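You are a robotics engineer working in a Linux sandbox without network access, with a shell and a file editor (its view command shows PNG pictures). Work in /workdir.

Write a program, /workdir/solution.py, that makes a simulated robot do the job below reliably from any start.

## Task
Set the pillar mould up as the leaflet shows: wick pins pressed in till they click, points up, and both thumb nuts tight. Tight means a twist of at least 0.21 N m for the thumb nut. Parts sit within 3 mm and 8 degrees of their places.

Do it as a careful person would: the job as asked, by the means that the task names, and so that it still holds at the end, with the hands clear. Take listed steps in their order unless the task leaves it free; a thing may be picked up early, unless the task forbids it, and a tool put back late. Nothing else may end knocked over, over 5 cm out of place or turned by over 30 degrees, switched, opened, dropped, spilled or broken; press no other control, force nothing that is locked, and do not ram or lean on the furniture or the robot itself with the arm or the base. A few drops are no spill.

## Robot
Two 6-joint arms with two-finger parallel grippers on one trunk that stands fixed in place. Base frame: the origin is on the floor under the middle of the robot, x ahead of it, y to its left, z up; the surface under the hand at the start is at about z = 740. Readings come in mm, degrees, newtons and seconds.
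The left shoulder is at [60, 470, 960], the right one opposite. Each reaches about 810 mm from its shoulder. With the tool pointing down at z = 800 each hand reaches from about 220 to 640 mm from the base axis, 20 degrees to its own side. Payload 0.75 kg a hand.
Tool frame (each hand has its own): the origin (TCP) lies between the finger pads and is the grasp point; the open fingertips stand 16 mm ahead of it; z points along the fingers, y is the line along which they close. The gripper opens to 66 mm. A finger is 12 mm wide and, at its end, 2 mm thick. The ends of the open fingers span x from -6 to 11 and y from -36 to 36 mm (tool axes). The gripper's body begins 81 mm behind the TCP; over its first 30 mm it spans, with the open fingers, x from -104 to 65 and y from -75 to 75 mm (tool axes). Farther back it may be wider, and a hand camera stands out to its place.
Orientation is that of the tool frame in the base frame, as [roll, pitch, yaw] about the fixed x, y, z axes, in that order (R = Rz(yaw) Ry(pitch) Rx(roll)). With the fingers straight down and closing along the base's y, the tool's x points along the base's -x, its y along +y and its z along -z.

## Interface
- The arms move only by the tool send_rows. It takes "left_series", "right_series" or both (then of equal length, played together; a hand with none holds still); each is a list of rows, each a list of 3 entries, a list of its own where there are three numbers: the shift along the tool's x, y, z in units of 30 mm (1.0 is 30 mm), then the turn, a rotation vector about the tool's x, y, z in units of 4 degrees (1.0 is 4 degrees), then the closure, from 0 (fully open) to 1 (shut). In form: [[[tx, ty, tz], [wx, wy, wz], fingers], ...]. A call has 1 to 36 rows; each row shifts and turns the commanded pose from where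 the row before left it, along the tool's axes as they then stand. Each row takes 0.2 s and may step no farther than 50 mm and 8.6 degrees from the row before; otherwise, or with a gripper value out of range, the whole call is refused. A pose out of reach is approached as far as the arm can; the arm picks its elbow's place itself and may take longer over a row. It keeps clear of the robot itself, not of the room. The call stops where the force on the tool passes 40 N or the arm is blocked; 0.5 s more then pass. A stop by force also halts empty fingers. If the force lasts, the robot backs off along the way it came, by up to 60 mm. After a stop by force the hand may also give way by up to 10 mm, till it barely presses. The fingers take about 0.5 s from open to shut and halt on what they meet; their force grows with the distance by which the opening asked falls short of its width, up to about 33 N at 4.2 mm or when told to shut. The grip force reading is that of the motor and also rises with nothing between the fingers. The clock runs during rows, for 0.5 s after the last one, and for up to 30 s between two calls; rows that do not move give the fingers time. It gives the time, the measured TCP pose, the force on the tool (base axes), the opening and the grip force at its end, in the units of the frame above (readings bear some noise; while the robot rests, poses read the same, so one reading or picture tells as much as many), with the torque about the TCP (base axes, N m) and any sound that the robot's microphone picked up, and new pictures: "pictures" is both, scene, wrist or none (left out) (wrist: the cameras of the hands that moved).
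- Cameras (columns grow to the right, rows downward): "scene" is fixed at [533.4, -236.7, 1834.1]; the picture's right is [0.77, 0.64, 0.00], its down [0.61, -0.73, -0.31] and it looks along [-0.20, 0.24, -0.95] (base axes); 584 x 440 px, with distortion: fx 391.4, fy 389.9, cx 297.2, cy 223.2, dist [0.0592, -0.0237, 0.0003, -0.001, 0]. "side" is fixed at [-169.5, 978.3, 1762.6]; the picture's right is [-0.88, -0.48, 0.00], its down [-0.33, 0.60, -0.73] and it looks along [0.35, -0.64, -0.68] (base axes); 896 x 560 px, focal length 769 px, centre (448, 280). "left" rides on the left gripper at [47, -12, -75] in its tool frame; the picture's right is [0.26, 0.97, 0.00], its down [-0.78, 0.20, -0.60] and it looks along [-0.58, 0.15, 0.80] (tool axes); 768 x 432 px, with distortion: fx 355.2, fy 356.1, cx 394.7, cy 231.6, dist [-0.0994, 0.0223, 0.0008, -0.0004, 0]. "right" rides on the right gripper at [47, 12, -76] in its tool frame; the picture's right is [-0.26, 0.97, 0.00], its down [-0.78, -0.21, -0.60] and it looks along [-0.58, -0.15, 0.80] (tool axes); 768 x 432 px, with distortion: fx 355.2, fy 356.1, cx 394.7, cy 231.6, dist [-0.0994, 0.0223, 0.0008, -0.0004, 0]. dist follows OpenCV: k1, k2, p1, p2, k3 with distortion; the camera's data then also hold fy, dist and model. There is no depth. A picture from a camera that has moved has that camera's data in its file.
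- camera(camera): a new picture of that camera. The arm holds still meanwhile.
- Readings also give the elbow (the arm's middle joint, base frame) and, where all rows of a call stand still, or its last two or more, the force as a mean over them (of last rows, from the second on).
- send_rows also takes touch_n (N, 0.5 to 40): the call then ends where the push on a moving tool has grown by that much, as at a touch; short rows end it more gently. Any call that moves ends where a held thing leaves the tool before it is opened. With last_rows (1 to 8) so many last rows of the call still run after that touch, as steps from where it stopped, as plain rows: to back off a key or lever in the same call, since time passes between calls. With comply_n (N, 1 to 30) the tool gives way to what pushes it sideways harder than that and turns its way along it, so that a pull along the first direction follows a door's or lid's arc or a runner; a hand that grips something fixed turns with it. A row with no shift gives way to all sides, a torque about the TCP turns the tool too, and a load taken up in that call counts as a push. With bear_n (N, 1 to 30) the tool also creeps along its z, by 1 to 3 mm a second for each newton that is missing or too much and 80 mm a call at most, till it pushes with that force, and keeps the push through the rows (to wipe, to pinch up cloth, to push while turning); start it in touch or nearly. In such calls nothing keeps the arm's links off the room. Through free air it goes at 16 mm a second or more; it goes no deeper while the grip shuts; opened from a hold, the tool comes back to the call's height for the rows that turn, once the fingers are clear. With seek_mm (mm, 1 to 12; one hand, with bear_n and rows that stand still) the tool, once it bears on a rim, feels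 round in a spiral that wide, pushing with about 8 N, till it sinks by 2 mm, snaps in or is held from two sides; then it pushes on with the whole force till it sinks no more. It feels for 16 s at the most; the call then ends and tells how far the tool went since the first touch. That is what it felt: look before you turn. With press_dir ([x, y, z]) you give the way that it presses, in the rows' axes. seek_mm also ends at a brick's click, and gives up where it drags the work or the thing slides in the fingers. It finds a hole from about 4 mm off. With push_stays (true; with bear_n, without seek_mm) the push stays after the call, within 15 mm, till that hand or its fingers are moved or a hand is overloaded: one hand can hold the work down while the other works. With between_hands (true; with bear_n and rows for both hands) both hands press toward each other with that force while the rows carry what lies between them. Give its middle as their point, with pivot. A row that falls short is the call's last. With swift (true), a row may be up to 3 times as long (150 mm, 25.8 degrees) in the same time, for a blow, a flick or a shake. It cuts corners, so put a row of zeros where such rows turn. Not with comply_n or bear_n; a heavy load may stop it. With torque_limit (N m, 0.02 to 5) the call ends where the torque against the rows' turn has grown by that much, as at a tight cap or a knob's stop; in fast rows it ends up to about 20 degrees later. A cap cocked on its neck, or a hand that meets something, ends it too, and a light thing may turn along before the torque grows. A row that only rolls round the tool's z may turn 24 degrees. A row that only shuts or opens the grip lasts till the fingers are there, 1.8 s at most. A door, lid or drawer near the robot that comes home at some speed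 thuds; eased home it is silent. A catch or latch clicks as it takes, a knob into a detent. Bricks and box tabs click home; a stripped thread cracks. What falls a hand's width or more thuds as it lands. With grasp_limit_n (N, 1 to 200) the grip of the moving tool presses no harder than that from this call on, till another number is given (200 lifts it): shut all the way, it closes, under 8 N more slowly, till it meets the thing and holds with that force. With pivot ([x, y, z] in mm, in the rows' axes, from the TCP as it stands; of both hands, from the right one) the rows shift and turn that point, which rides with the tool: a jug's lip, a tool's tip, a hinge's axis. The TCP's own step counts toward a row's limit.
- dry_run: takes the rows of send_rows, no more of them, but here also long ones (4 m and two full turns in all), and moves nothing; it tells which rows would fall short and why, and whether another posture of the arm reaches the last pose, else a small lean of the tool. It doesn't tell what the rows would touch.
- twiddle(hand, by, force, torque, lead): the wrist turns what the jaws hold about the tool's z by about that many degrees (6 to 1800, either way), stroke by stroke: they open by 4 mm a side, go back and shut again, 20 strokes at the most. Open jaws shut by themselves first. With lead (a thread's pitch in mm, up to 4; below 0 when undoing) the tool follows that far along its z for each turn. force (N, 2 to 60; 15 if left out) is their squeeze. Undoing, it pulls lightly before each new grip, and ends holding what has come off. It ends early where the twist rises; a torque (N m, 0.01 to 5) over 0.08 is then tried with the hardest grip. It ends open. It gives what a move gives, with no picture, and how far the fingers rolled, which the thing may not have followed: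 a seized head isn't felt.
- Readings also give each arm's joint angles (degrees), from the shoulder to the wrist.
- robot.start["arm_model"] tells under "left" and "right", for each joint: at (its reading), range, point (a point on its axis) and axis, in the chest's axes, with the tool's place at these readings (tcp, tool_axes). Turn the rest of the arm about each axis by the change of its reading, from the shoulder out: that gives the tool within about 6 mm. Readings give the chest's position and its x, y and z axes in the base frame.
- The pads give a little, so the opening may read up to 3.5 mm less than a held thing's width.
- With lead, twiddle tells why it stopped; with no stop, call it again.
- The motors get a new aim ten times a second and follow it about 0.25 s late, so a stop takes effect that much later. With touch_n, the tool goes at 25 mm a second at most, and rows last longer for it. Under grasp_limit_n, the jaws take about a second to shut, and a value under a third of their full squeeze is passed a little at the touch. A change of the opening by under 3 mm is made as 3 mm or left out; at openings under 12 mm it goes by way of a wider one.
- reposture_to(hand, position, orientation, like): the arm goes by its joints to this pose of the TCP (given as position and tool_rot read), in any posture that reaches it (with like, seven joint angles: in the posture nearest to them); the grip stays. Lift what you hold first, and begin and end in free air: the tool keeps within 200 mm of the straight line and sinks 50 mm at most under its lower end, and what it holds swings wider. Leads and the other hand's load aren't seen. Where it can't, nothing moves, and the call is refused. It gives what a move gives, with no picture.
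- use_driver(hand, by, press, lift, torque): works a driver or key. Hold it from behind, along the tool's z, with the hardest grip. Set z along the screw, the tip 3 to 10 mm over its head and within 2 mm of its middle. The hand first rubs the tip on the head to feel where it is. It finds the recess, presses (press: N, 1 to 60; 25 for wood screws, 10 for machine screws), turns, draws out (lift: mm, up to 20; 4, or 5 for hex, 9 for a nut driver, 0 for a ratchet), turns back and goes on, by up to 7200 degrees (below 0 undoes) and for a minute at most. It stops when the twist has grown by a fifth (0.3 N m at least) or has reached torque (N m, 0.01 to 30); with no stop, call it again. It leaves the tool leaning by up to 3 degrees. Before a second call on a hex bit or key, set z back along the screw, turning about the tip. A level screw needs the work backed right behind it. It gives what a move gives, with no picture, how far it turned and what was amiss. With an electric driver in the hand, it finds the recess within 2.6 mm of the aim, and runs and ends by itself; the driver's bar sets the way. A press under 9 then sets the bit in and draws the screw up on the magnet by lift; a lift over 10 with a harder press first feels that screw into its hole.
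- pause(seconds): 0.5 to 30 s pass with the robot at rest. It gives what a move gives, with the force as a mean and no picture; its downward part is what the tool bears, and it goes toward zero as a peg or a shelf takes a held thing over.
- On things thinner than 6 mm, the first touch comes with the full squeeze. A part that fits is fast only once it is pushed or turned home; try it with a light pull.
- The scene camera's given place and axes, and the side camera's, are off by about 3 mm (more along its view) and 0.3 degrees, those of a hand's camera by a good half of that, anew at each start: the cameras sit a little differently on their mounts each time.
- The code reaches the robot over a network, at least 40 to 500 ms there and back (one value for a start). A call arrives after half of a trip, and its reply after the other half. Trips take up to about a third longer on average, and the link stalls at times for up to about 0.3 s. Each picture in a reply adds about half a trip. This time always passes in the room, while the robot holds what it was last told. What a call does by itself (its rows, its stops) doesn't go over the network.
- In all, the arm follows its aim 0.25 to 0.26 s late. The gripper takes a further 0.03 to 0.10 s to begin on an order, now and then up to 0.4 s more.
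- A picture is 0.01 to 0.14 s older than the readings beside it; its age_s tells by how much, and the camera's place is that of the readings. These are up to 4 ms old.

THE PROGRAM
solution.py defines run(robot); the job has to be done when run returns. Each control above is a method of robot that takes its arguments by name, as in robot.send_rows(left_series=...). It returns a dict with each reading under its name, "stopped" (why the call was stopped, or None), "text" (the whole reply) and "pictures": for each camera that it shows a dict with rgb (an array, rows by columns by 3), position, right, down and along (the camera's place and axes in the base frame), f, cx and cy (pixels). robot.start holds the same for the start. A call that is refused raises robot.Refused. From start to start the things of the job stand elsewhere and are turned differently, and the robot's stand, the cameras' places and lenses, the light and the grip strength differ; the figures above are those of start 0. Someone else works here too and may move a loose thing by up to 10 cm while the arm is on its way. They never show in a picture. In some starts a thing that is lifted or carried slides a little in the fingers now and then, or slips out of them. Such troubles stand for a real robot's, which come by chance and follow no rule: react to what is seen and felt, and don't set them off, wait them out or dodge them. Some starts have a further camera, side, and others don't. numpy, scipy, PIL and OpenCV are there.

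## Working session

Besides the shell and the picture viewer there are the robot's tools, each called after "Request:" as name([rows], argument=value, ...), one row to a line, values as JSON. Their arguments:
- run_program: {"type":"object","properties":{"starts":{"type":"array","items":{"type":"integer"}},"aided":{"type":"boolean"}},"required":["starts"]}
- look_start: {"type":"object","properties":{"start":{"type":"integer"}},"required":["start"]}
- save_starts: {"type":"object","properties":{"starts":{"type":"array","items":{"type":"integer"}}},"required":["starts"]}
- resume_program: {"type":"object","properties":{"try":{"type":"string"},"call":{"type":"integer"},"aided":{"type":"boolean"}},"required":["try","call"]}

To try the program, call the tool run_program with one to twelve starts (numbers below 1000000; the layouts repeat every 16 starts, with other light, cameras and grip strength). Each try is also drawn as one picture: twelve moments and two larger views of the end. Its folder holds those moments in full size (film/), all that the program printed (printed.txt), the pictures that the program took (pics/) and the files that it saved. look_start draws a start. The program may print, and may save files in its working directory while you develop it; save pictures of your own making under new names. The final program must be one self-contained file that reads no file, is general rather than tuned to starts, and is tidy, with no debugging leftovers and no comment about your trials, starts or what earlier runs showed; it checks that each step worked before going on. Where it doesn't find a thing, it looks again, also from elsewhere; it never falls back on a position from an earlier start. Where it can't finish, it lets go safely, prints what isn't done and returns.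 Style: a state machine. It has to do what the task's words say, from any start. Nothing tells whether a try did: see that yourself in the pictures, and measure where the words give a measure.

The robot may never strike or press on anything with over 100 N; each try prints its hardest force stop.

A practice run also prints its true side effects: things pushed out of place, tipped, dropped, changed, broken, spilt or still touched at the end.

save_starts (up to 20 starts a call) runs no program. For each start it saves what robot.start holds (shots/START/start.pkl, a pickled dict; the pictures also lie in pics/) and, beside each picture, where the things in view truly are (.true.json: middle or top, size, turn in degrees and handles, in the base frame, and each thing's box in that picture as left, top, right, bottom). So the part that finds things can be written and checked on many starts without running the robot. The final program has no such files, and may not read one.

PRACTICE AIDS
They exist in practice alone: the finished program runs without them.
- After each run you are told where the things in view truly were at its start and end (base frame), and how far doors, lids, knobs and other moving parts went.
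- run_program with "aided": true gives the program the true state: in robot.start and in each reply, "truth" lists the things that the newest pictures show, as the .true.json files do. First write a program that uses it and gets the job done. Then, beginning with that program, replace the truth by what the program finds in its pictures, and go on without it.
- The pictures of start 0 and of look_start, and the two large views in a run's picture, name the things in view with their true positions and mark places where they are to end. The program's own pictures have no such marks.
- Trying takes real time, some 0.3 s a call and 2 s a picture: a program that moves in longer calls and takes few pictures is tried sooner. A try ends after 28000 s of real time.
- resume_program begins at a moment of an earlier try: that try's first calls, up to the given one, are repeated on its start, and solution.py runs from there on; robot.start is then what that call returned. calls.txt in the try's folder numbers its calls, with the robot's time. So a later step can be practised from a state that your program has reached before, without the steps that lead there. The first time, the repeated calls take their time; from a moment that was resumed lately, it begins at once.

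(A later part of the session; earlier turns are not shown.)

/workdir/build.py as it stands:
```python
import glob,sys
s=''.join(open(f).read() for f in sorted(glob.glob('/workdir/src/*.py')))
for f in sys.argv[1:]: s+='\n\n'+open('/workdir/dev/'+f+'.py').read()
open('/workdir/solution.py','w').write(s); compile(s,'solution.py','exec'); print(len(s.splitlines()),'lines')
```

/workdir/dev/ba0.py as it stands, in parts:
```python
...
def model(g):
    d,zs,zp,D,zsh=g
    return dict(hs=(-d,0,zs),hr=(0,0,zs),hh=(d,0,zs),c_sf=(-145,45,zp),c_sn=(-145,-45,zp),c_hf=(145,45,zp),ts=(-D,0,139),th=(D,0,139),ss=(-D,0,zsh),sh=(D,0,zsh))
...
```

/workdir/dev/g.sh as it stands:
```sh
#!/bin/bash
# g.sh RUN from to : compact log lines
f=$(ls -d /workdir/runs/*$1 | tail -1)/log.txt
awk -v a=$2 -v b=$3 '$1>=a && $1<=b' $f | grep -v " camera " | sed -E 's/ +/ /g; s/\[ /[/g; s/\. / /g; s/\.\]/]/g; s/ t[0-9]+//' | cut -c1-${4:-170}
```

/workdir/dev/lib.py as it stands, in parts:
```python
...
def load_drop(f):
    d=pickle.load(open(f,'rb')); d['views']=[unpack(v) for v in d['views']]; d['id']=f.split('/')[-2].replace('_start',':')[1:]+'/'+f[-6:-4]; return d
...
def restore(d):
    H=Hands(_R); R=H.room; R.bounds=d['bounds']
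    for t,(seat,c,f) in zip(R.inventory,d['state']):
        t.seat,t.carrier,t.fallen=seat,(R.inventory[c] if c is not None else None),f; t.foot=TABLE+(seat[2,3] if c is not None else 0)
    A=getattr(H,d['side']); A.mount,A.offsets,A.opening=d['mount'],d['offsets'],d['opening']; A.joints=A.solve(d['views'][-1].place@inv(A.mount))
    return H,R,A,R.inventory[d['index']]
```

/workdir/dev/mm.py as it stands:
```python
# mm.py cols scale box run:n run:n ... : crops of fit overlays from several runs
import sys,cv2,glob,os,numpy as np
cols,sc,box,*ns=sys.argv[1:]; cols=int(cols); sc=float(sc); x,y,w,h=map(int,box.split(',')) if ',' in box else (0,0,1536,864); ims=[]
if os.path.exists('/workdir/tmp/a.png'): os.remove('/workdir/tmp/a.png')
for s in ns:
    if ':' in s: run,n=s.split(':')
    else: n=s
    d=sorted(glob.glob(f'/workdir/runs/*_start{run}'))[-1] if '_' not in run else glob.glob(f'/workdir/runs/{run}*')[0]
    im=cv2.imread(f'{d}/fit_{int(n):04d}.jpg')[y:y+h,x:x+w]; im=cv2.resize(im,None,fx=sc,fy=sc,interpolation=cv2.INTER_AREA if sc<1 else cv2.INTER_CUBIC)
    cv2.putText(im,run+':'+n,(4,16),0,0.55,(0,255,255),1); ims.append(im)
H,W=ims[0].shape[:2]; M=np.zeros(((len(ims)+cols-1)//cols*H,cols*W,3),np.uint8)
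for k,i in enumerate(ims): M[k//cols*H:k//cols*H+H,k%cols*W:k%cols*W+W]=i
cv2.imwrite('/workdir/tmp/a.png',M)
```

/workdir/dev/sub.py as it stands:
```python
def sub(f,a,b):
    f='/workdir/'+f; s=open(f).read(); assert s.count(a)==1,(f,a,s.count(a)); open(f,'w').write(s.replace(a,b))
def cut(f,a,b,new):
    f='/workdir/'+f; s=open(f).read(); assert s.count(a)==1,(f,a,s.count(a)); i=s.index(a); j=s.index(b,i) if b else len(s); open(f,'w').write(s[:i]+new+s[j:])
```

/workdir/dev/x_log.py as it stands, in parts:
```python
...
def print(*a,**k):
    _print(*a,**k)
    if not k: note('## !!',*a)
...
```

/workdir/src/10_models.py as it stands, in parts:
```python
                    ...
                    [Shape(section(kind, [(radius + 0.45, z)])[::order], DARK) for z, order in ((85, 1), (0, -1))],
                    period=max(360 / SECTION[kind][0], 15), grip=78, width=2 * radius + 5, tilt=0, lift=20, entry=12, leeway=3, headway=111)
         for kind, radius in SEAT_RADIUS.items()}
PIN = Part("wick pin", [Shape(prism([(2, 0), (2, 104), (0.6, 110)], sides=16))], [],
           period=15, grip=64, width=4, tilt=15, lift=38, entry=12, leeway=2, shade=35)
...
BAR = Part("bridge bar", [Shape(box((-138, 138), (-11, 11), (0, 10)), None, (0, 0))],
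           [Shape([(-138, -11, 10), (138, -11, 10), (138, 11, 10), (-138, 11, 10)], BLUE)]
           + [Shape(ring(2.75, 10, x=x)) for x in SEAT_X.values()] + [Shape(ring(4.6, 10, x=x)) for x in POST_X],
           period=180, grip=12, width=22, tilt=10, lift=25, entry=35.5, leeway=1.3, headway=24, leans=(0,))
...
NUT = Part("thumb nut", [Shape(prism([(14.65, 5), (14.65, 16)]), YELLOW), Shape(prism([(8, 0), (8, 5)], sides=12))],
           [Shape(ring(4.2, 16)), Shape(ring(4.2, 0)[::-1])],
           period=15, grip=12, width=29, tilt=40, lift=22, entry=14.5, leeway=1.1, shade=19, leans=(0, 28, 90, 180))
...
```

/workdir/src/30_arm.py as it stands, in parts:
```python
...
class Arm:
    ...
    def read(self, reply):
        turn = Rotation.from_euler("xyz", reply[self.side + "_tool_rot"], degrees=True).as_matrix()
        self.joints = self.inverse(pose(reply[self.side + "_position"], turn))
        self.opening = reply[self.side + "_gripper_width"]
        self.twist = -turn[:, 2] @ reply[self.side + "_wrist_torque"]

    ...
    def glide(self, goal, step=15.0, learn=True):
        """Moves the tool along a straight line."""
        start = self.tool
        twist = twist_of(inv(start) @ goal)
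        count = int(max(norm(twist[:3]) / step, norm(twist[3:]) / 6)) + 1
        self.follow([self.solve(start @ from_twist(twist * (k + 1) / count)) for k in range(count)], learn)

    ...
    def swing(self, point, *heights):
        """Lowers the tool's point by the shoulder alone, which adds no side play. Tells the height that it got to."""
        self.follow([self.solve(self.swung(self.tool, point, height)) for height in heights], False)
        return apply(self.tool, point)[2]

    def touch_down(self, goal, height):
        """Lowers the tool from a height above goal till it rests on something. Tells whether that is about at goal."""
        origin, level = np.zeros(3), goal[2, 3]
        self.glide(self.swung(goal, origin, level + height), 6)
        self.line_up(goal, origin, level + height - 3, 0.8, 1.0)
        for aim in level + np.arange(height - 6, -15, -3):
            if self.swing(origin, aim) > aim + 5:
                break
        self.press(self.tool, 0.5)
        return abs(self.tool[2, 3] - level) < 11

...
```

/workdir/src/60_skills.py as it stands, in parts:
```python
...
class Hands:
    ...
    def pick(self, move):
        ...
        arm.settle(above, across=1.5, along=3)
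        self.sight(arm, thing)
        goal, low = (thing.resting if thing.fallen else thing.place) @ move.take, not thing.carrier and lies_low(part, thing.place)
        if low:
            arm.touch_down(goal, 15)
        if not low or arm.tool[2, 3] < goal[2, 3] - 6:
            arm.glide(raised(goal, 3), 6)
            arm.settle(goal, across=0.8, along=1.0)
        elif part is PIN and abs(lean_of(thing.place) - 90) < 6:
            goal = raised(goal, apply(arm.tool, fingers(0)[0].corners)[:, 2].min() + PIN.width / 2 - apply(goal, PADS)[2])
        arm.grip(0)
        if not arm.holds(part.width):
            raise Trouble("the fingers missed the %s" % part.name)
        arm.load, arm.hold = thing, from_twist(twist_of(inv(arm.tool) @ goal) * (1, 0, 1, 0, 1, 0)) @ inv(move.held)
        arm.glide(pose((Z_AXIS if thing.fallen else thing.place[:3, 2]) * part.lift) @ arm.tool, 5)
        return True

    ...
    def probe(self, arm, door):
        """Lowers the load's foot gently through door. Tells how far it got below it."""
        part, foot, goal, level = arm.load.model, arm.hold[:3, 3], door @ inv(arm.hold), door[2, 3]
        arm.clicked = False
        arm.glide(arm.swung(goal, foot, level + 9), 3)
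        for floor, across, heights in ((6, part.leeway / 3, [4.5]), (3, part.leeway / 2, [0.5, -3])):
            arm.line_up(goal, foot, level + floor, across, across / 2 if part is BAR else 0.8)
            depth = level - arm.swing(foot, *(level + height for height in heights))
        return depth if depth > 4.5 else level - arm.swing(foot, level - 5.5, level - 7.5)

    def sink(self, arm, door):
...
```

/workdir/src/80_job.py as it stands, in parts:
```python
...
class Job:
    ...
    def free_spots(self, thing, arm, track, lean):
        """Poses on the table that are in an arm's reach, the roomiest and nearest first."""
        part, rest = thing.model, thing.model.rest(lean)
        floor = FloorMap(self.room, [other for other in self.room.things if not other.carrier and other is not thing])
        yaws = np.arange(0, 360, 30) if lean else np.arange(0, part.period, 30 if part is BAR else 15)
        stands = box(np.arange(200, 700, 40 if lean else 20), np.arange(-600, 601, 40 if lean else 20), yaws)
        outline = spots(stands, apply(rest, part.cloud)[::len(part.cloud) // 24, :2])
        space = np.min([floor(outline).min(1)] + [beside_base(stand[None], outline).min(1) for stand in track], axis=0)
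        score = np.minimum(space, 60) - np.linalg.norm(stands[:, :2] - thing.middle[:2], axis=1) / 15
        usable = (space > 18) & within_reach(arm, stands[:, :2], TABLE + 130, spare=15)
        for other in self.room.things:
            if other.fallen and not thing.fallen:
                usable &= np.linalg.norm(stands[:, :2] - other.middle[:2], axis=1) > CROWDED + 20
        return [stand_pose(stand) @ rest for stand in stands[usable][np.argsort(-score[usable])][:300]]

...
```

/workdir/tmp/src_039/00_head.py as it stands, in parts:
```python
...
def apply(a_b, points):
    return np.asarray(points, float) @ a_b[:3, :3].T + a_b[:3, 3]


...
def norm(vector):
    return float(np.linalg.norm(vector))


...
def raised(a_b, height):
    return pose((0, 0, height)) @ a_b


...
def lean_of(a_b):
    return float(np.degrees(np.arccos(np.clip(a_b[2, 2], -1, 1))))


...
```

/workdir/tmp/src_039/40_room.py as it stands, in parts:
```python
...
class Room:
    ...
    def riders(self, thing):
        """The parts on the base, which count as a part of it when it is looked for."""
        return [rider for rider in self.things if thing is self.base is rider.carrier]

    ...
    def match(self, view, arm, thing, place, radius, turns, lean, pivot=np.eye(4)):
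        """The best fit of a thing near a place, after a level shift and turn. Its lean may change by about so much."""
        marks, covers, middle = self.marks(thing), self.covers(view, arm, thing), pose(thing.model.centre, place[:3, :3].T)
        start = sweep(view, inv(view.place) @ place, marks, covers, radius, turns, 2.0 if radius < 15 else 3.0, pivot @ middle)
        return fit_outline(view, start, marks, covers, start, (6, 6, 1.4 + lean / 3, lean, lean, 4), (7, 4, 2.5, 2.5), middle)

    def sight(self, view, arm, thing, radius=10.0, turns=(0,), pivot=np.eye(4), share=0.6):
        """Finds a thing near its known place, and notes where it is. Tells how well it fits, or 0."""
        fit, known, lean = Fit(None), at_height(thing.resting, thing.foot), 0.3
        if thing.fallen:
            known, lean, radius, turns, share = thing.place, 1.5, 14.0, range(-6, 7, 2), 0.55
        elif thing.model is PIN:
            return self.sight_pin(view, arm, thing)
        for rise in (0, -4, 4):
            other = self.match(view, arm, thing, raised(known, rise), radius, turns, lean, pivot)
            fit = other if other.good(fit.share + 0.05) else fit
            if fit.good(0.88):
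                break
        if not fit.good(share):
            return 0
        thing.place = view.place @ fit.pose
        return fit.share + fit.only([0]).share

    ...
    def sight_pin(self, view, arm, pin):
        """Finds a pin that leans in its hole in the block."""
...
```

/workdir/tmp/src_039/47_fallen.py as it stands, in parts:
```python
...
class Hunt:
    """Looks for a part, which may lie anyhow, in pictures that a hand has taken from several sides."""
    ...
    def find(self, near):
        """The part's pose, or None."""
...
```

View /workdir/tmp/a.png

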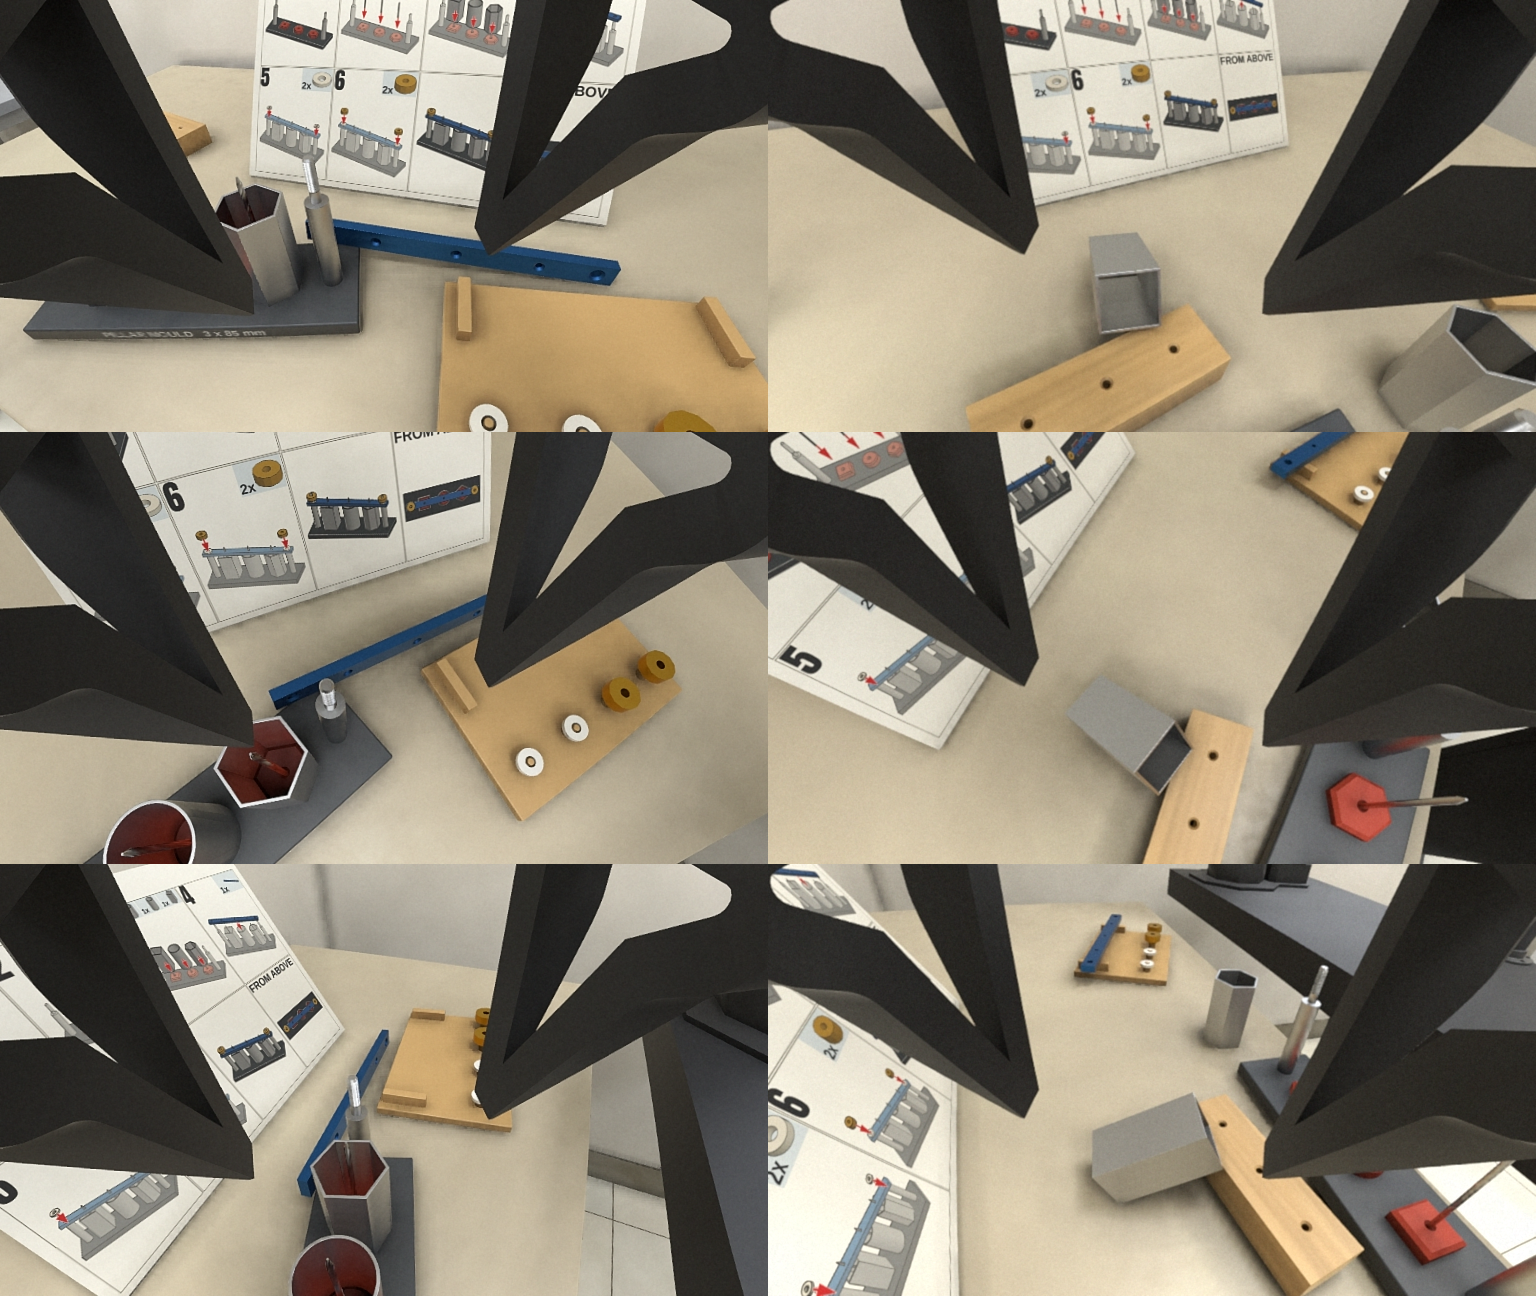

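```bash
cd /workdir; bash dev/g.sh 040_start171 252 282 260 | grep -v " fit "; echo; bash dev/g.sh 040_start165 495 522 200; echo;  bash dev/g.sh 040_start174 684 700 200
```

```text
252 glide<let_go<fit l [445.6 114 908.5] F [-2 0 -6] T 0.05 w 56.2 0 
252 ## choose PULL [122 15 240]
253 grip<pull<<genexpr> r [231.4 -463.3 1063.6] F [1 1 -0] T -0.01 w 66.0 0 
254 travel<park<travel l [278 436.8 1071.6] F [9 -2 3] T 0.01 w 56.2 0 
255 travel<park<travel l [230.5 461.8 1063.5] F [7 0 5] T 0.06 w 56.2 0 
256 travel<travel<pull r [444.5 17.6 937.3] F [-13 -20 -3] T -0.09 w 66.0 0 
257 travel<travel<pull r [426.8 67.4 916.5] F [-5 -10 1] T -0.07 w 66.0 0 
259 grip<pull<<genexpr> r [426.5 68.1 916.7] F [-13 -24 -4] T 0.09 w 26.0 0 
260 nudge<settle<pull r [423 57.1 909.7] F [14 25 1] T -0.08 w 26.0 0 
261 nudge<settle<pull r [425 58.8 914.4] F [9 17 -2] T -0.1 w 26.0 0 
262 glide<pull<<genexpr> r [426 60.7 885 ] F [-1 -1 3] T -0.11 w 26.0 0 
263 nudge<settle<pull r [425.3 59.3 881.1] F [5 9 5] T -0.13 w 26.0 0 
264 grip<pull<<genexpr> r [425.9 58.7 880.9] F [1 4 5] T -0.06 w 7.2 22 
265 pull<<genexpr><pull r [425.9 58.5 881.1] F [15 24 -2] T -0.07 w 7.2 23 
266 pull<<genexpr><pull r [425.7 58.5 881.2] F [6 7 -10] T 0.14 w 7.2 22 
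267 pull<<genexpr><pull r [417.1 31.2 881.3] F [12 29 -7] T -0.08 w 7.2 23 
268 pull<<genexpr><pull r [419.1 -10.4 881.7] F [12 26 -8] T -0.03 w 7.2 22 
269 pull<<genexpr><pull r [420.5 -45.7 881.8] F [11 23 -8] T -0.06 w 7.2 23 
270 pull<<genexpr><pull r [421.7 -81.6 883.4] F [11 20 -11] T 0.09 w 7.2 22 
271 pull<<genexpr><pull r [421.3 -115.8 886.5] F [10 19 -8] T 0.09 w 7.2 23 
272 pull<<genexpr><pull r [425 -153.2 892.3] F [-5 -3 -1] T 0.09 w 0.0 18 stopped in row 5 (right hand): the held thing left the tool; the commanded pose is now the measured one
272 ## !! pull: the right arm was stopped
273 press<back_off<recover r [425.6 -152.3 893.2] F [3 4 -1] T 0.01 w 0.0 18 
274 grip<back_off<recover r [425.7 -152.3 893.3] F [1 1 -3] T 0.02 w 20.0 0 
275 glide<back_off<recover r [424.8 -152.1 956.8] F [0 -1 -8] T 0.06 w 20.0 0 
276 travel<park<travel r [285.2 -436.3 1053 ] F [10 4 4] T -0.11 w 20.0 0 
277 travel<park<travel r [236.2 -463.1 1061.5] F [9 1 6] T -0.03 w 20.0 0 
278 travel<travel<inspect l [369.3 153 961.5] F [-8 10 -1] T -0.03 w 56.2 0 
279 travel<travel<inspect l [344.6 87.3 945.4] F [-7 9 -1] T -0.03 w 56.2 0 
280 ## search [[270.0, -510.0], [780.0, 547.0]] [('leafl', 665, -172, -85), ('base', 445, 4, -97), ('parts', 404, -375, -78), ('pin b', 601, 240, 80)]
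280 ## choose PULL [-122 120 135]
281 grip<pull<<genexpr> l [345.2 86 946.1] F [-6 9 -1] T 0.02 w 66.0 0 
282 travel<travel<pull l [411.7 98.7 930.1] F [-12 10 -3] T -0.01 w 66.0 0 

495 travel<travel<pull r [413.5 -91.9 915.9] F [13 15 -1] T 0.03 w 65.7 0 
496 fit base 0.92 317 d [0.2 0.8 -0.3 0.5 -0.1 0.2]
497 grip<pull<<genexpr> r [412.4 -92.8 916.3] F [15 15 0] T -0.01 w 25.7 0 
498 glide<pull<<genexpr> r [411 -95.7 883.1] F [2 2 5] T 0.01 w 25.7 0 
499 nudge<settle<pull r [411.6 -94.9 878.2] F [-13 -13 -2] T -0.01 w 25.7 0 
500 grip<pull<<genexpr> r [411.7 -94.3 878.5] F [-8 -7 2] T -0.02 w 7.2 33 
501 pull<<genexpr><pull r [411.3 -94.4 878.6] F [11 10 -7] T 0.01 w 7.2 33 
502 pull<<genexpr><pull r [411.2 -94.4 878.6] F [4 4 -10] T -0.06 w 7.2 33 
503 pull<<genexpr><pull r [408 -102.3 878.5] F [15 24 -8] T -0.02 w 7.2 32 
504 pull<<genexpr><pull r [409.1 -108.1 878.5] F [12 23 -7] T 0.03 w 7.2 32 
505 press<pull<<genexpr> r [409.8 -110 878.6] F [-2 -3 -4] T -0.03 w 7.2 33 
506 grip<pull<<genexpr> r [409.5 -110.5 879.1] F [-8 -8 -2] T -0.01 w 26.3 0 
507 glide<pull<<genexpr> r [408.2 -110.5 912.8] F [0 -1 -7] T 0.01 w 26.3 0 
508 grip<pull<<genexpr> r [408.6 -109.8 915.3] F [4 3 -4] T 0.01 w 66.1 0 
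509 travel<travel<inspect r [364.2 -88.6 934.1] F [9 10 -1] T -0.02 w 66.1 0 
510 travel<travel<inspect r [310.9 -76.9 948.8] F [8 12 1] T -0.02 w 66.1 0 
511 fit base 0.70 277 d [0.4 0.4 -0 -0.1 -0.2 0.6]
511 fit base 0.58 226 d [0.3 0.9 0.2 0.1 0 0.3]
511 fit base 0.69 277 d [0.1 -3.4 -3.9 -0.1 -0.1 0.6]
512 travel<travel<inspect r [313 -48.3 951.3] F [-7 -14 -3] T -0.02 w 66.1 0 
513 travel<travel<inspect r [302.4 7.7 966.5] F [-9 -19 -6] T 0.07 w 66.1 0 
514 fit base 0.71 172 d [0.1 0.6 -0.9 0.1 0 0.6]
514 fit base 0.72 174 d [0.2 2.5 2.9 0.1 0 0.6]
514 fit base 0.70 169 d [0.1 -3.5 -4.5 0.1 -0 -1.3]
514 ## !! pull: the base is not where it was pulled to
515 press<back_off<recover r [301.9 8.4 967.6] F [1 4 1] T -0.04 w 66.1 0 
516 grip<back_off<recover r [301.9 8.5 967.7] F [2 3 -0] T -0.02 w 66.1 0 
517 glide<back_off<recover r [302.7 8.8 1017.4] F [-11 -23 -9] T 0.03 w 66.1 0 
518 travel<park<travel r [282.4 -433 1092.1] F [9 2 5] T -0.03 w 66.1 0 
519 travel<park<travel r [230.8 -467.3 1060.8] F [7 1 6] T -0.03 w 66.1 0 
520 travel<travel<inspect l [325 160.7 956.2] F [-8 10 -2] T -0.04 w 66.1 0 
521 travel<travel<inspect l [303.8 106.2 939.7] F [-8 11 -1] T -0.12 w 66.1 0 
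522 fit base 0.70 272 d [0 0.3 0.5 0.2 0.2 1.2]
522 fit base 0.70 271 d [0.1 2.3 4.3 0.2 0.2 1.2]
522 fit base 0.70 273 d [-0.1 -3.6 -3.3 0.1 0.2 1.2]

684 ## hunt thumb nut [313 -303 747] lean 179 [([314.0, -304.0, 748.0], -110.0, 180)]
684 ## search [[237.0, -474.0], [860.0, 547.0]] [('leafl', 747, -154, -95), ('base', 314, -138, 92), ('parts', 508, -323, -99), ('pin b', 539, 256, 94), ('thumb', 313, -304, -178)]
684 ## choose PICK right thumb nut tilt 135 (array([364., -393., 755]), 90, 4)
685 grip<pick<pick r [457.8 -309.1 973.6] F [-4 -3 0] T -0.06 w 65.7 0 
686 travel<travel<pick r [228.3 -404.9 1062.3] F [10 2 4] T -0.07 w 65.7 0 
687 travel<travel<pick r [330.7 -312.8 858.8] F [3 -2 6] T 0.18 w 65.7 0 
688 travel<travel<pick r [320.3 -308.3 801.3] F [5 -1 4] T 0.16 w 65.7 0 
689 fit thumb nut 0.39 39 d [0.8 0.1 0.8 -0.7 0.6 0 ]
689 fit thumb nut 0.41 41 d [0.2 -0.3 0 -0.8 0.5 0 ]
689 fit thumb nut 0.36 38 d [0.9 0.7 -0.7 0.3 -0.4 0.3]
689 ## !! pick: the thumb nut is not where it was
690 press<back_off<recover r [318.9 -308.1 800.5] F [2 -1 -5] T 0.07 w 65.7 0 
691 grip<back_off<recover r [319 -308.1 800.6] F [3 -1 -6] T 0.08 w 65.7 0 
692 glide<back_off<recover r [315.9 -309.9 861.4] F [-2 1 -10] T -0.21 w 65.7 0 
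693 travel<travel<inspect r [290 -290.2 934.8] F [-0 -1 -9] T -0.25 w 65.7 0 
694 travel<travel<inspect r [275.8 -280.4 994 ] F [2 -0 -8] T -0.13 w 65.7 0 
695 fit thumb nut 0.95 40 d [-0.2 0.4 1 0.3 -0.3 0.2]
695 ## search [[237.0, -474.0], [860.0, 547.0]] [('leafl', 747, -154, -95), ('base', 314, -138, 92), ('parts', 508, -323, -99), ('pin b', 539, 256, 94), ('thumb', 313, -305, 176)]
695 ## choose PICK right thumb nut tilt 135 (array([364., -393., 755]), 90, 4)
696 grip<pick<pick r [276.4 -279.8 996.3] F [2 1 -5] T -0.04 w 65.7 0 
697 travel<travel<pick r [325.6 -301.8 856.9] F [3 -0 6] T 0.19 w 65.7 0 
698 travel<travel<pick r [318.4 -309.3 801.1] F [4 1 5] T 0.16 w 65.7 0 
699 fit thumb nut 0.30 30 d [0.3 0.7 0.3 0.1 -0.1 0.3]
699 fit thumb nut 0.29 28 d [0.3 -0 0 -0.6 0.2 -0.1]
699 fit thumb nut 0.34 36 d [0.7 0.8 -0.5 0.4 -0.6 -0.2]
699 ## !! pick: the thumb nut is not where it was
700 press<back_off<recover r [317 -310 800] F [1 -1 -8] T 0.01 w 65.7 0 
```

```bash
cd /workdir; bash dev/g.sh 040_start165 523 534 200; cd dev; python3 mm.py 2 0.5 all 040_start165:511 522 040_start174:689 699
```

```text
523 travel<travel<inspect l [322.9 102.7 945.8] F [-9 11 -3] T -0.01 w 66.1 0 
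524 travel<travel<inspect l [379.5 108.8 960.8] F [-14 12 -4] T 0.03 w 66.1 0 
525 fit base 0.96 475 d [-0.9 0 0.3 0.5 -0 1.3]
525 ## search [[341.0, -547.0], [937.0, 547.0]] [('leafl', 807, -59, -80), ('base', 406, 17, 93), ('parts', 492, -260, -70), ('pin b', 545, 273, 94)]
525 ## choose PICK right washer tilt 0 -122.0
526 grip<pick<pick r [230 -467.4 1060 ] F [4 0 2] T -0.03 w 66.1 0 
527 travel<park<travel l [277.9 426.2 1069 ] F [10 -1 6] T 0.01 w 66.1 0 
528 travel<park<travel l [229.7 457.9 1058.5] F [9 -1 5] T 0.01 w 66.1 0 
529 travel<travel<pick r [418 -189.7 878.3] F [2 1 4] T 0.03 w 66.1 0 
530 travel<travel<pick r [425.8 -195.5 820.6] F [2 2 5] T -0.08 w 66.1 0 
531 fit washer 1.00 85 d [0.2 0.4 -1.8 -0 0 -0.2]
532 glide<pick<pick r [424.4 -199.4 805 ] F [2 2 4] T 0.01 w 43.9 0 
533 fit washer 1.00 96 d [-0.1 0.3 -1.4 -0 -0 -0.3]
534 glide<pick<pick r [423.3 -198.7 780.2] F [2 1 5] T -0.05 w 43.9 0 
```

View /workdir/tmp/a.png

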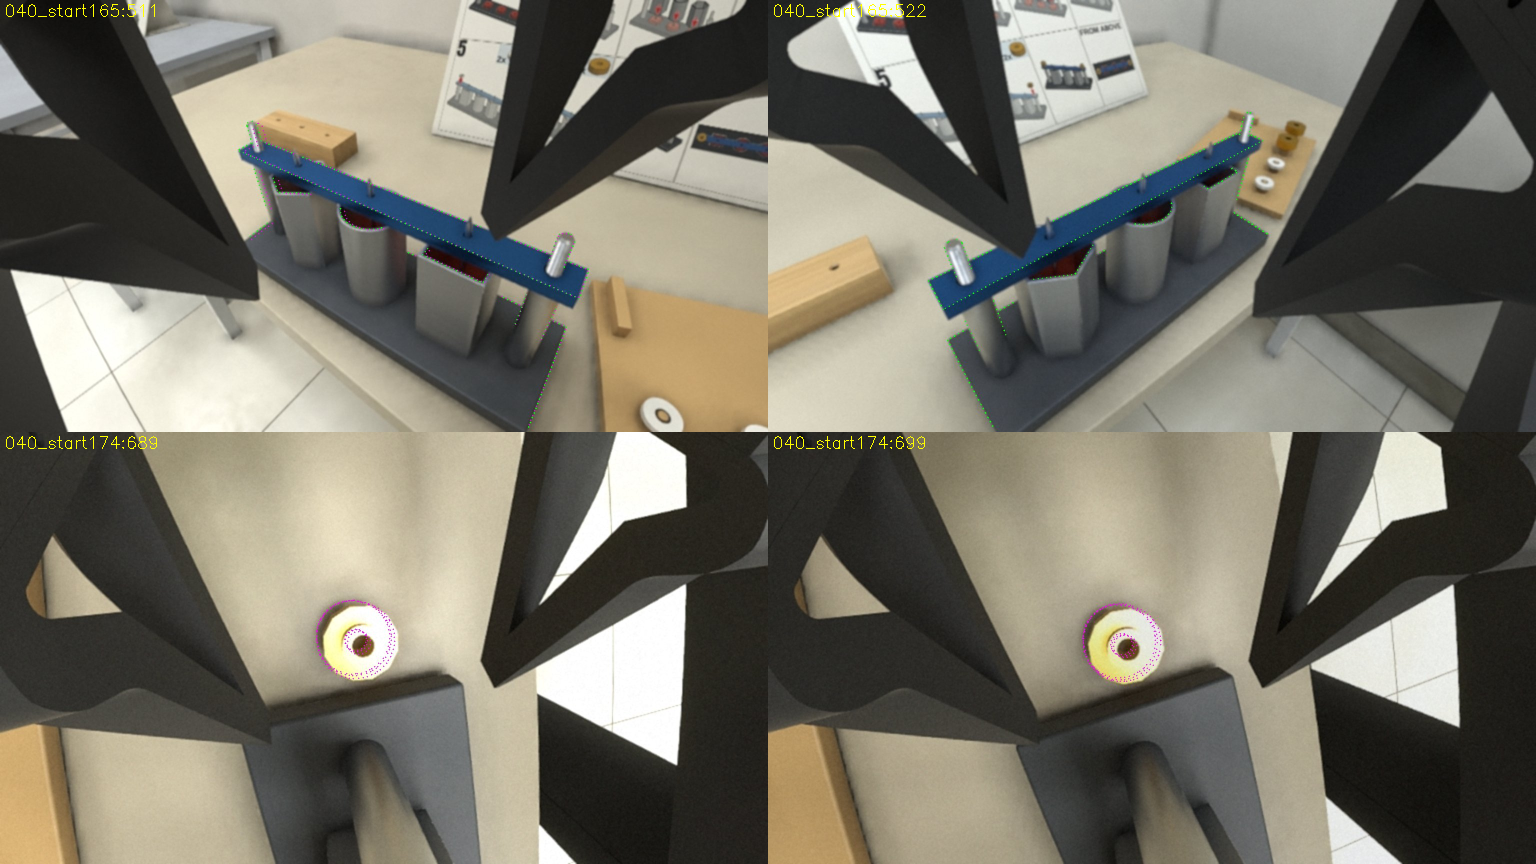

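```bash
cd /workdir; cat > dev/shares.py <<'EOF'
import sys,re,glob,collections,numpy as np
S=collections.defaultdict(dict)
for pat in sys.argv[1:]:
  for d in sorted(glob.glob('/workdir/runs/'+pat+'*')):
    try: L=open(d+'/log.txt').read().split('\n')
    except: continue
    who=''
    for l in L:
        m=re.match(r'(\d+) camera (\w+) (\S+)',l)
        if m: who=[x for x in m[3].split('<') if x not in('look','sight','_check_hold')][0]; continue
        m=re.match(r'(\d+)\s+(fit|hold) ([a-z_ ]+) (\d\.\d\d) (\d+)',l)
        if m and who not in('search','calibrate','hunt'):
            k=(who,m[2],m[3].split()[-1]); key=(d[-8:].strip('start_'),m[1]); S[k][key]=max(S[k].get(key,0),float(m[4]))
for k in sorted(S):
    v=np.array(list(S[k].values())); low=sorted(S[k].items(),key=lambda x:x[1])[:4]
    print(*k,len(v),np.percentile(v,[1,5,50]).round(2),*['%s:%s=%.2f'%(*a,b) for a,b in low])
EOF
python3 dev/shares.py 034 039 040; sed -n 1,120p src/20_vision.py
```

```text
draw_near fit base 237 [0.69 0.82 0.98] 170:342=0.58 174:329=0.64 77:317=0.68 141:303=0.70
draw_near hold pin 135 [0.68 0.79 0.95] 163:205=0.55 73:84=0.68 163:195=0.68 163:153=0.77
draw_near hold tube 102 [0.82 0.9  0.95] 145:246=0.71 68:226=0.82 176:193=0.88 74:231=0.89
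hover fit base 501 [0.79 0.86 0.99] 165:638=0.72 165:656=0.72 160:484=0.73 165:648=0.74
hover fit block 16 [0.88 0.89 0.89] 78:238=0.88 78:234=0.89 78:254=0.89 78:258=0.89
hover hold bar 47 [0.82 0.92 0.99] 69:477=0.74 155:333=0.91 155:335=0.91 175:400=0.94
hover hold nut 100 [0.74 0.77 0.89] 165:638=0.74 175:617=0.74 165:648=0.76 165:656=0.76
hover hold pin 181 [0.63 0.73 0.9 ] 73:71=0.53 73:69=0.62 73:80=0.63 73:82=0.66
hover hold tube 103 [0.71 0.82 0.89] 68:224=0.46 145:244=0.71 161:284=0.81 165:403=0.81
hover hold washer 86 [0.82 0.88 0.95] 65:489=0.79 175:472=0.82 173:456=0.84 77:441=0.85
inspect fit bar 26 [0.43 0.44 0.45] 172:619=0.43 172:512=0.44 172:551=0.44 172:584=0.44
inspect fit base 154 [0.7  0.91 0.97] 143:666=0.68 165:511=0.70 165:522=0.70 78:905=0.71
inspect fit block 36 [0.93 0.94 0.98] 148:44=0.93 145:41=0.94 146:43=0.94 162:46=0.94
inspect fit board 48 [0.71 0.82 0.99] 162:38=0.70 143:40=0.73 160:38=0.74 143:43=0.96
inspect fit nut 13 [0.96 0.98 1.  ] 174:695=0.95 163:669=1.00 174:705=1.00 174:715=1.00
inspect fit tube 12 [0.01 0.07 0.31] 76:79=0.00 175:214=0.13 76:76=0.18 175:211=0.24
inspect fit washer 9 [0.79 0.81 0.88] 68:515=0.79 68:507=0.85 68:555=0.85 68:499=0.88
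pick fit bar 91 [0.42 0.44 1.  ] 171:368=0.41 171:378=0.42 171:398=0.43 171:418=0.43
pick fit block 109 [0.93 0.94 0.97] 174:141=0.92 78:102=0.93 169:95=0.93 172:247=0.93
pick fit nut 186 [0.35 0.76 0.93] 174:699=0.34 174:709=0.34 174:719=0.35 174:689=0.41
pick fit sight_pin 218 [0.66 0.74 0.88] 78:334=0.62 74:184=0.64 74:187=0.66 78:102=0.66
pick fit tube 296 [0.06 0.82 0.9 ] 76:70=0.01 143:215=0.03 150:63=0.05 175:205=0.06
pick fit washer 126 [0.86 0.9  0.98] 141:430=0.85 77:409=0.86 175:462=0.87 69:515=0.88
pull fit base 147 [0.81 0.84 0.94] 76:483=0.72 144:339=0.80 163:88=0.82 175:320=0.82
set_down fit nut 11 [0.91 0.92 0.95] 175:575=0.91 150:596=0.92 161:659=0.92 176:580=0.92
set_down fit tube 34 [0.8  0.83 0.92] 148:296=0.78 69:91=0.83 152:85=0.83 72:82=0.85
set_down hold nut 11 [0.68 0.68 0.82] 174:608=0.68 161:685=0.69 174:786=0.69 163:630=0.72
set_down hold tube 34 [0.69 0.79 0.87] 69:76=0.65 172:105=0.78 76:135=0.80 65:322=0.81
sink hold bar 34 [0.94 0.96 0.99] 155:347=0.93 76:549=0.96 78:557=0.96 163:414=0.96
sink hold nut 61 [0.78 0.82 0.89] 165:666=0.76 73:441=0.80 73:499=0.81 77:490=0.82
sink hold pin 1 [0.92 0.92 0.92] 78:328=0.92
sink hold tube 102 [0.83 0.86 0.94] 78:424=0.80 152:287=0.83 72:293=0.85 74:237=0.85
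sink hold washer 63 [0.84 0.9  1.  ] 143:499=0.84 152:521=0.84 67:453=0.90 155:372=0.90
tighten fit base 46 [0.44 0.77 0.94] 143:660=0.22 74:565=0.72 155:496=0.77 145:709=0.78
tighten fit nut 45 [0.75 0.88 0.92] 78:912=0.66 148:814=0.86 65:715=0.88 78:810=0.88


# ---------------------------------------------------------------- pictures and outline fitting

class View:
    """A picture with its lens, its camera's place and, as sets of corners, the parts of the robot that may be in it."""

    def __init__(self, picture, robot_parts=()):
        self.robot_parts = list(robot_parts)
        self.rgb = np.asarray(picture["rgb"], np.float32)
        self.size = np.array(self.rgb.shape[1::-1])
        self.focal = np.array([picture["f"], picture.get("fy", picture["f"])], float)
        self.middle = np.array([picture["cx"], picture["cy"]], float) - 0.5
        self.dist = np.array(picture.get("dist", np.zeros(5)), float)
        left, _, right = np.linalg.svd(np.array([picture["right"], picture["down"], picture["along"]], float).T)
        self.place = pose(picture["position"], left @ right)
        self.blurred = {}

    def project(self, points):
        x, y = np.moveaxis(points[..., :2] / np.maximum(points[..., 2:], 1e-3), -1, 0)
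        k1, k2, p1, p2, k3 = self.dist
        r2 = np.minimum(x * x + y * y, 2.5)
        gain = 1 + r2 * (k1 + r2 * (k2 + r2 * k3))
        x, y = np.clip(x, -5, 5), np.clip(y, -5, 5)
        return np.stack([x * gain + 2 * p1 * x * y + p2 * (r2 + 2 * x * x),
                         y * gain + p1 * (r2 + 2 * y * y) + 2 * p2 * x * y], -1) * self.focal + self.middle

    def rays(self, pixels):
        matrix = np.array([[self.focal[0], 0, self.middle[0]], [0, self.focal[1], self.middle[1]], [0, 0, 1]])
        flat = cv2.undistortPointsIter(np.asarray(pixels, float).reshape(-1, 1, 2), matrix, self.dist, None, None,
                                       (cv2.TERM_CRITERIA_COUNT, 20, 0)).reshape(-1, 2)
        return np.c_[flat, np.ones(len(flat))]

    def shows(self, pixels, border=3):
        return np.all((pixels > border) & (pixels < self.size - 1 - border), -1)

    def colours(self, pixels, blur=0.0):
        if blur not in self.blurred:
            self.blurred[blur] = cv2.GaussianBlur(self.rgb, (0, 0), blur) if blur else self.rgb
        count = pixels.size // 2
        grid = np.resize(pixels.astype(np.float32), (count // 256 + 1, 256, 2))
        values = cv2.remap(self.blurred[blur], grid, None, cv2.INTER_LINEAR, borderMode=cv2.BORDER_REPLICATE)
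        return values.reshape(-1, 3)[:count].reshape(pixels.shape[:-1] + (3,))


class Outline:
    """The visible outline of some shapes: points in the thing's frame, their pixels and outward normals.

    covers lists (cam_frame, shape) for every solid that may stand in front, with no pose for the thing's own.
    """

    def __init__(self, view, cam_thing, shapes, covers, spacing=4.0, margin=1.2):
        eye = inv(cam_thing)[:3, 3]
        parts = []
        for number, shape in enumerate(shapes):
            edges, share = shape.outline(eye, spacing / view.focal[0])
            first, second = shape.corners[edges[:, 0]], shape.corners[edges[:, 1]]
            near, far = np.linalg.norm(first - eye, axis=1), np.linalg.norm(second - eye, axis=1)
            share = share * near / (share * near + (1 - share) * far)
            tint = np.zeros(3) if shape.tint is None else shape.tint
            part = np.c_[first + (second - first) * share[:, None], unit(second - first),
                         np.tile(np.r_[shape.centre, tint, number], (len(share), 1)), edges, share]
            parts.append(part[(part[:, 2] > shape.heights[0]) & (part[:, 2] < shape.heights[1])])
        table = np.vstack(parts)
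        seen = apply(cam_thing, table[:, :3])
        keep = (seen[:, 2] > 15) & view.shows(view.project(seen))
        for cam_cover, cover in covers:
            own = [k for k, shape in enumerate(shapes) if cam_cover is None and cover.bears(shape)]
            ask = np.flatnonzero(keep & ~np.isin(table[:, 12], own))
            cover_cam = inv(cam_thing if cam_cover is None else cam_cover)
            keep[ask] = ~cover.hides(cover_cam[:3, 3], apply(cover_cam, seen[ask]), margin)
        self.table = table = table[keep]
        self.points, self.tints, self.owner = table[:, :3], table[:, 9:12].astype(np.float32), table[:, 12].astype(int)
        self.pixels = view.project(apply(cam_thing, self.points))
        along = unit(view.project(apply(cam_thing, self.points + 0.05 * table[:, 3:6])) - self.pixels)
        inward = view.project(apply(cam_thing, self.points + 0.01 * (table[:, 6:9] - self.points))) - self.pixels
        normals = np.c_[along[:, 1], -along[:, 0]]
        self.normals = normals * -np.sign((normals * inward).sum(1, keepdims=True))

    def contrast(self, change):
        """How well colour changes (inside minus outside, one row for each point) suit the shapes."""
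        plain = ~self.tints.any(1)[:, None]
        return np.where(plain, np.sqrt((change * change).sum(-1) / 3), np.einsum("nkc,nc->nk", change, self.tints))

    def edges(self, view, reach):
        """Offset along each normal to the best edge, and that edge's strength (0 where there is none)."""
        step, gap = (0.5, 4) if reach <= 6 else (1.0, 3)
        offsets = np.arange(-reach - gap * step / 2, reach + gap * step / 2 + 0.01, step)
        along = self.normals[:, ::-1] * (1, -1)
        grid = self.pixels[:, None] + offsets[None, :, None] * self.normals[:, None]
        profile = sum(view.colours(grid + k * along[:, None], 0.6) for k in (-1.2, 0, 1.2)) / 3
        strength = self.contrast(profile[:, :-gap] - profile[:, gap:])
        offsets = (offsets[:-gap] + offsets[gap:])[1:-1] / 2
        before, here, after = strength[:, :-2], strength[:, 1:-1], strength[:, 2:]
        peaks = np.where((here > before) & (here >= after) & (here > 0), here, 0)
        best = (np.sqrt(peaks) * np.exp(-0.5 * (offsets / reach) ** 2)).argmax(1)
        rows = np.arange(len(best))
        before, here, after = before[rows, best], here[rows, best], after[rows, best]
        shift = np.clip(0.5 * (after - before) / np.maximum(2 * here - before - after, 1e-6), -0.5, 0.5)
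        return offsets[best] + step * shift, peaks[rows, best]


class Fit:
    """A fitted pose, with the share and number of outline points that lie on an edge of the picture."""

    def __init__(self, cam_thing, hits=(), owner=(), spread=None):
        self.pose = cam_thing
        self.hits, self.owner = np.asarray(hits, bool), np.asarray(owner, int)
        self.count = int(self.hits.sum())
        self.share = self.count / max(len(self.hits), 1)
        self.spread = np.eye(6) * 1e4 if spread is None else spread

    def good(self, share=0.6, count=25):
        return self.share >= share and self.count >= count

    def only(self, numbers):
        mine = np.isin(self.owner, numbers)
        return Fit(self.pose, self.hits[mine], self.owner[mine], self.spread)
```

```bash
cd /workdir/dev && cat > e1.py <<'EOF'
from sub import *
sub('src/30_arm.py','''        origin, level = np.zeros(3), goal[2, 3]
''','''        origin, level, step = np.zeros(3), goal[2, 3], min(norm((goal[:3, 3] - self.shoulder)[:2]) / 150, 3)
''')
sub('src/30_arm.py','''        for aim in level + np.arange(height - 6, -15, -3):
            if self.swing(origin, aim) > aim + 5:''','''        for aim in level + np.arange(height - 6, -15, -step):
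            if self.swing(origin, aim) > aim + 1.7 * step:''')
sub('src/60_skills.py','''        elif part is PIN and abs(lean_of(thing.place) - 90) < 6:''','''        elif part in (BAR, NUT):
            arm.glide(raised(arm.tool, 1.5), learn=False)
        elif part is PIN and abs(lean_of(thing.place) - 90) < 6:''')
sub('src/60_skills.py','''        return depth if depth > 4.5 else level - arm.swing(foot, level - 5.5, level - 7.5)
''','''        if depth < 4.5:
            depth = level - arm.swing(foot, level - 5.5, level - 7.5)
        return level - arm.swing(foot, level - 10.5) if 2.2 < depth < 4.5 and part.leeway < 2 else depth
''')
sub('src/10_models.py','''entry=12, leeway=3, headway=111)''','''entry=12, leeway=3,
                    headway=111, leans=(0, 60, 76, 90))''')
sub('src/80_job.py','''        usable = (space > 18)''','''        score += np.minimum(np.linalg.norm(stands[:, :2] - arm.shoulder[:2], axis=1), 340) / 3
        usable = (space > 18)''')
sub('src/40_room.py','''            return self.sight_pin(view, arm, thing)
''','''            return self.sight_pin(view, arm, thing)
        elif any(rider.model is BAR for rider in self.riders(thing)):
            share = min(share, 0.64)
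''')
EOF
python3 e1.py; cd ..; python3 build.py x_log; cat dev/h1.py | head -30; sed -n 1,60p dev/lib.py
```

```text
2177 lines
from lib import *
for f in sorted(glob.glob('../runs/035*/hunt_*.pkl')):
    d=pickle.load(open(f,'rb'))
    if d['name']!='wick pin': continue
    T=[(t['centre'],t['tilt']) for t in d['truth'] if 'wick' in t['name'] and t['tilt']>20]
    print(f[17:20],f[-8:-4],d['near'].round()[:2],len(d['views']),T[:1],end=' |')
import sys,os,pickle,time,glob; _d='/workdir/tmp/p%d'%os.getpid(); os.makedirs(_d,exist_ok=True); os.system('cd /workdir && (cat src/*.py; echo; cat dev/x_layouts.py; echo; cat dev/x_setup.py) > %s/sol.py; rm -f tmp/a.png'%_d); sys.path.insert(0,_d); import sol; os.system('rm -rf '+_d)
from sol import *
np.set_printoptions(suppress=True,linewidth=200,precision=2)
PARTS={p.name:p for p in [PIN,BAR,WASHER,NUT,*TUBES.values()]}
def load_hold(f):
    d=pickle.load(open(f,'rb')); v=View.__new__(View); v.rgb=cv2.imdecode(d['rgb'],1).astype(np.float32); v.size=np.array([768,432]); v.focal,v.middle,v.dist,v.blurred=d['focal'],d['middle'],d['dist'],{}; v.place=d['tool']@d['mount']; return d,v
def montage(ims,cols):
    H,W=max(i.shape[0] for i in ims),max(i.shape[1] for i in ims); M=np.zeros(((len(ims)+cols-1)//cols*H,cols*W,3),np.uint8)
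    for k,i in enumerate(ims): M[k//cols*H:k//cols*H+i.shape[0],k%cols*W:k%cols*W+i.shape[1]]=i
    cv2.imwrite('/workdir/tmp/a.png',M)
def crop(v,c,w,h,s,label='',pts=(),col=(0,255,0)):
    x,y=int(c[0]-w/2),int(c[1]-h/2); im=cv2.warpAffine(v.rgb[:,:,::-1].astype(np.uint8),np.array([[s,0,s*(0.5-x)-0.5],[0,s,s*(0.5-y)-0.5]],float),(int(w*s),int(h*s)),flags=cv2.INTER_CUBIC)
    for p in pts: cv2.circle(im,(int(s*(p[0]+0.5-x)),int(s*(p[1]+0.5-y))),1,col,-1)
    cv2.putText(im,label,(2,12),0,0.4,(0,255,255),1); return im
MODELS={m.name:m for m in [*PARTS.values(),BASE,BOARD,BLOCK,LEAFLET]}
def unpack(d):
    v=View.__new__(View); v.rgb=cv2.imdecode(d['rgb'],1).astype(np.float32); v.size=np.array(v.rgb.shape[1::-1]); v.focal,v.middle,v.dist,v.blurred=d['focal'],d['middle'],d['dist'],{}; v.place=d['place']; v.robot_parts=d['robot_parts']; return v
def load_drop(f):
    d=pickle.load(open(f,'rb')); d['views']=[unpack(v) for v in d['views']]; d['id']=f.split('/')[-2].replace('_start',':')[1:]+'/'+f[-6:-4]; return d
class _R: start=pickle.load(open('/workdir/shots/0/start.pkl','rb'))
def restore(d):
    H=Hands(_R); R=H.room; R.bounds=d['bounds']
    for t,(seat,c,f) in zip(R.inventory,d['state']):
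        t.seat,t.carrier,t.fallen=seat,(R.inventory[c] if c is not None else None),f; t.foot=TABLE+(seat[2,3] if c is not None else 0)
    A=getattr(H,d['side']); A.mount,A.offsets,A.opening=d['mount'],d['offsets'],d['opening']; A.joints=A.solve(d['views'][-1].place@inv(A.mount))
    return H,R,A,R.inventory[d['index']]
```

```bash
cd /workdir/dev && cat > e1.py <<'EOF'
from sub import *
sub('src/60_skills.py','''and part.leeway < 2 else depth''','''and part is not PIN else depth''')
EOF
python3 e1.py; cat > h2.py <<'EOF'
from lib import *
for f in sys.argv[1:]:
    d=load_drop(f); H,R,A,T=restore(d); t0=time.time(); p=Hunt(R,A,d['views'],T).find(d['near'])
    tr=[(t['centre'],t['yaw'],t['tilt']) for t in d['truth'] or [] if d['name'].split()[0] in t['name']]
    print(f[8:],d['name'],'%.0fs'%(time.time()-t0),None if p is None else (apply(p,T.model.centre).round(),round(lean_of(p)),p[:3,2].round(2)),tr,flush=True)
EOF
python3 h2.py ../runs/040_start169/hunt_0179.pkl ../runs/040_start173/hunt_0284.pkl  & python3 h2.py ../runs/040_start161/hunt_0268.pkl ../runs/040_start161/hunt_0426.pkl ../runs/040_start165/hunt_0310.pkl ../runs/040_start162/hunt_0220.pkl; wait
```

```text
040_start161/hunt_0268.pkl square tube 14s (array([490., 341., 781.]), 0, array([0., 0., 1.])) [([492.0, 346.0, 782.0], -40.0, 0)]
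040_start169/hunt_0179.pkl square tube 15s (array([477., 192., 778.]), 62, array([-0.87,  0.16,  0.46])) [([477.0, 189.0, 779.0], 79.0, 62)]
040_start161/hunt_0426.pkl hexagonal tube 14s (array([ 532., -203.,  783.]), 0, array([0., 0., 1.])) [([537.0, -200.0, 782.0], 119.0, 0)]
040_start173/hunt_0284.pkl square tube 15s (array([570., 572., 760.]), 90, array([-0.85,  0.53, -0.  ])) [([574.0, 570.0, 761.0], -31.0, 90)]
040_start165/hunt_0310.pkl round tube 13s (array([578., 424., 781.]), 1, array([0.  , 0.01, 1.  ])) [([572.0, 421.0, 782.0], 3.0, 0)]
040_start162/hunt_0220.pkl square tube 37s None [([-520.0, 281.0, 21.0], 170.0, 90)]
```

```bash
cd /workdir; python3 build.py x_log
```

```text
2177 lines
```

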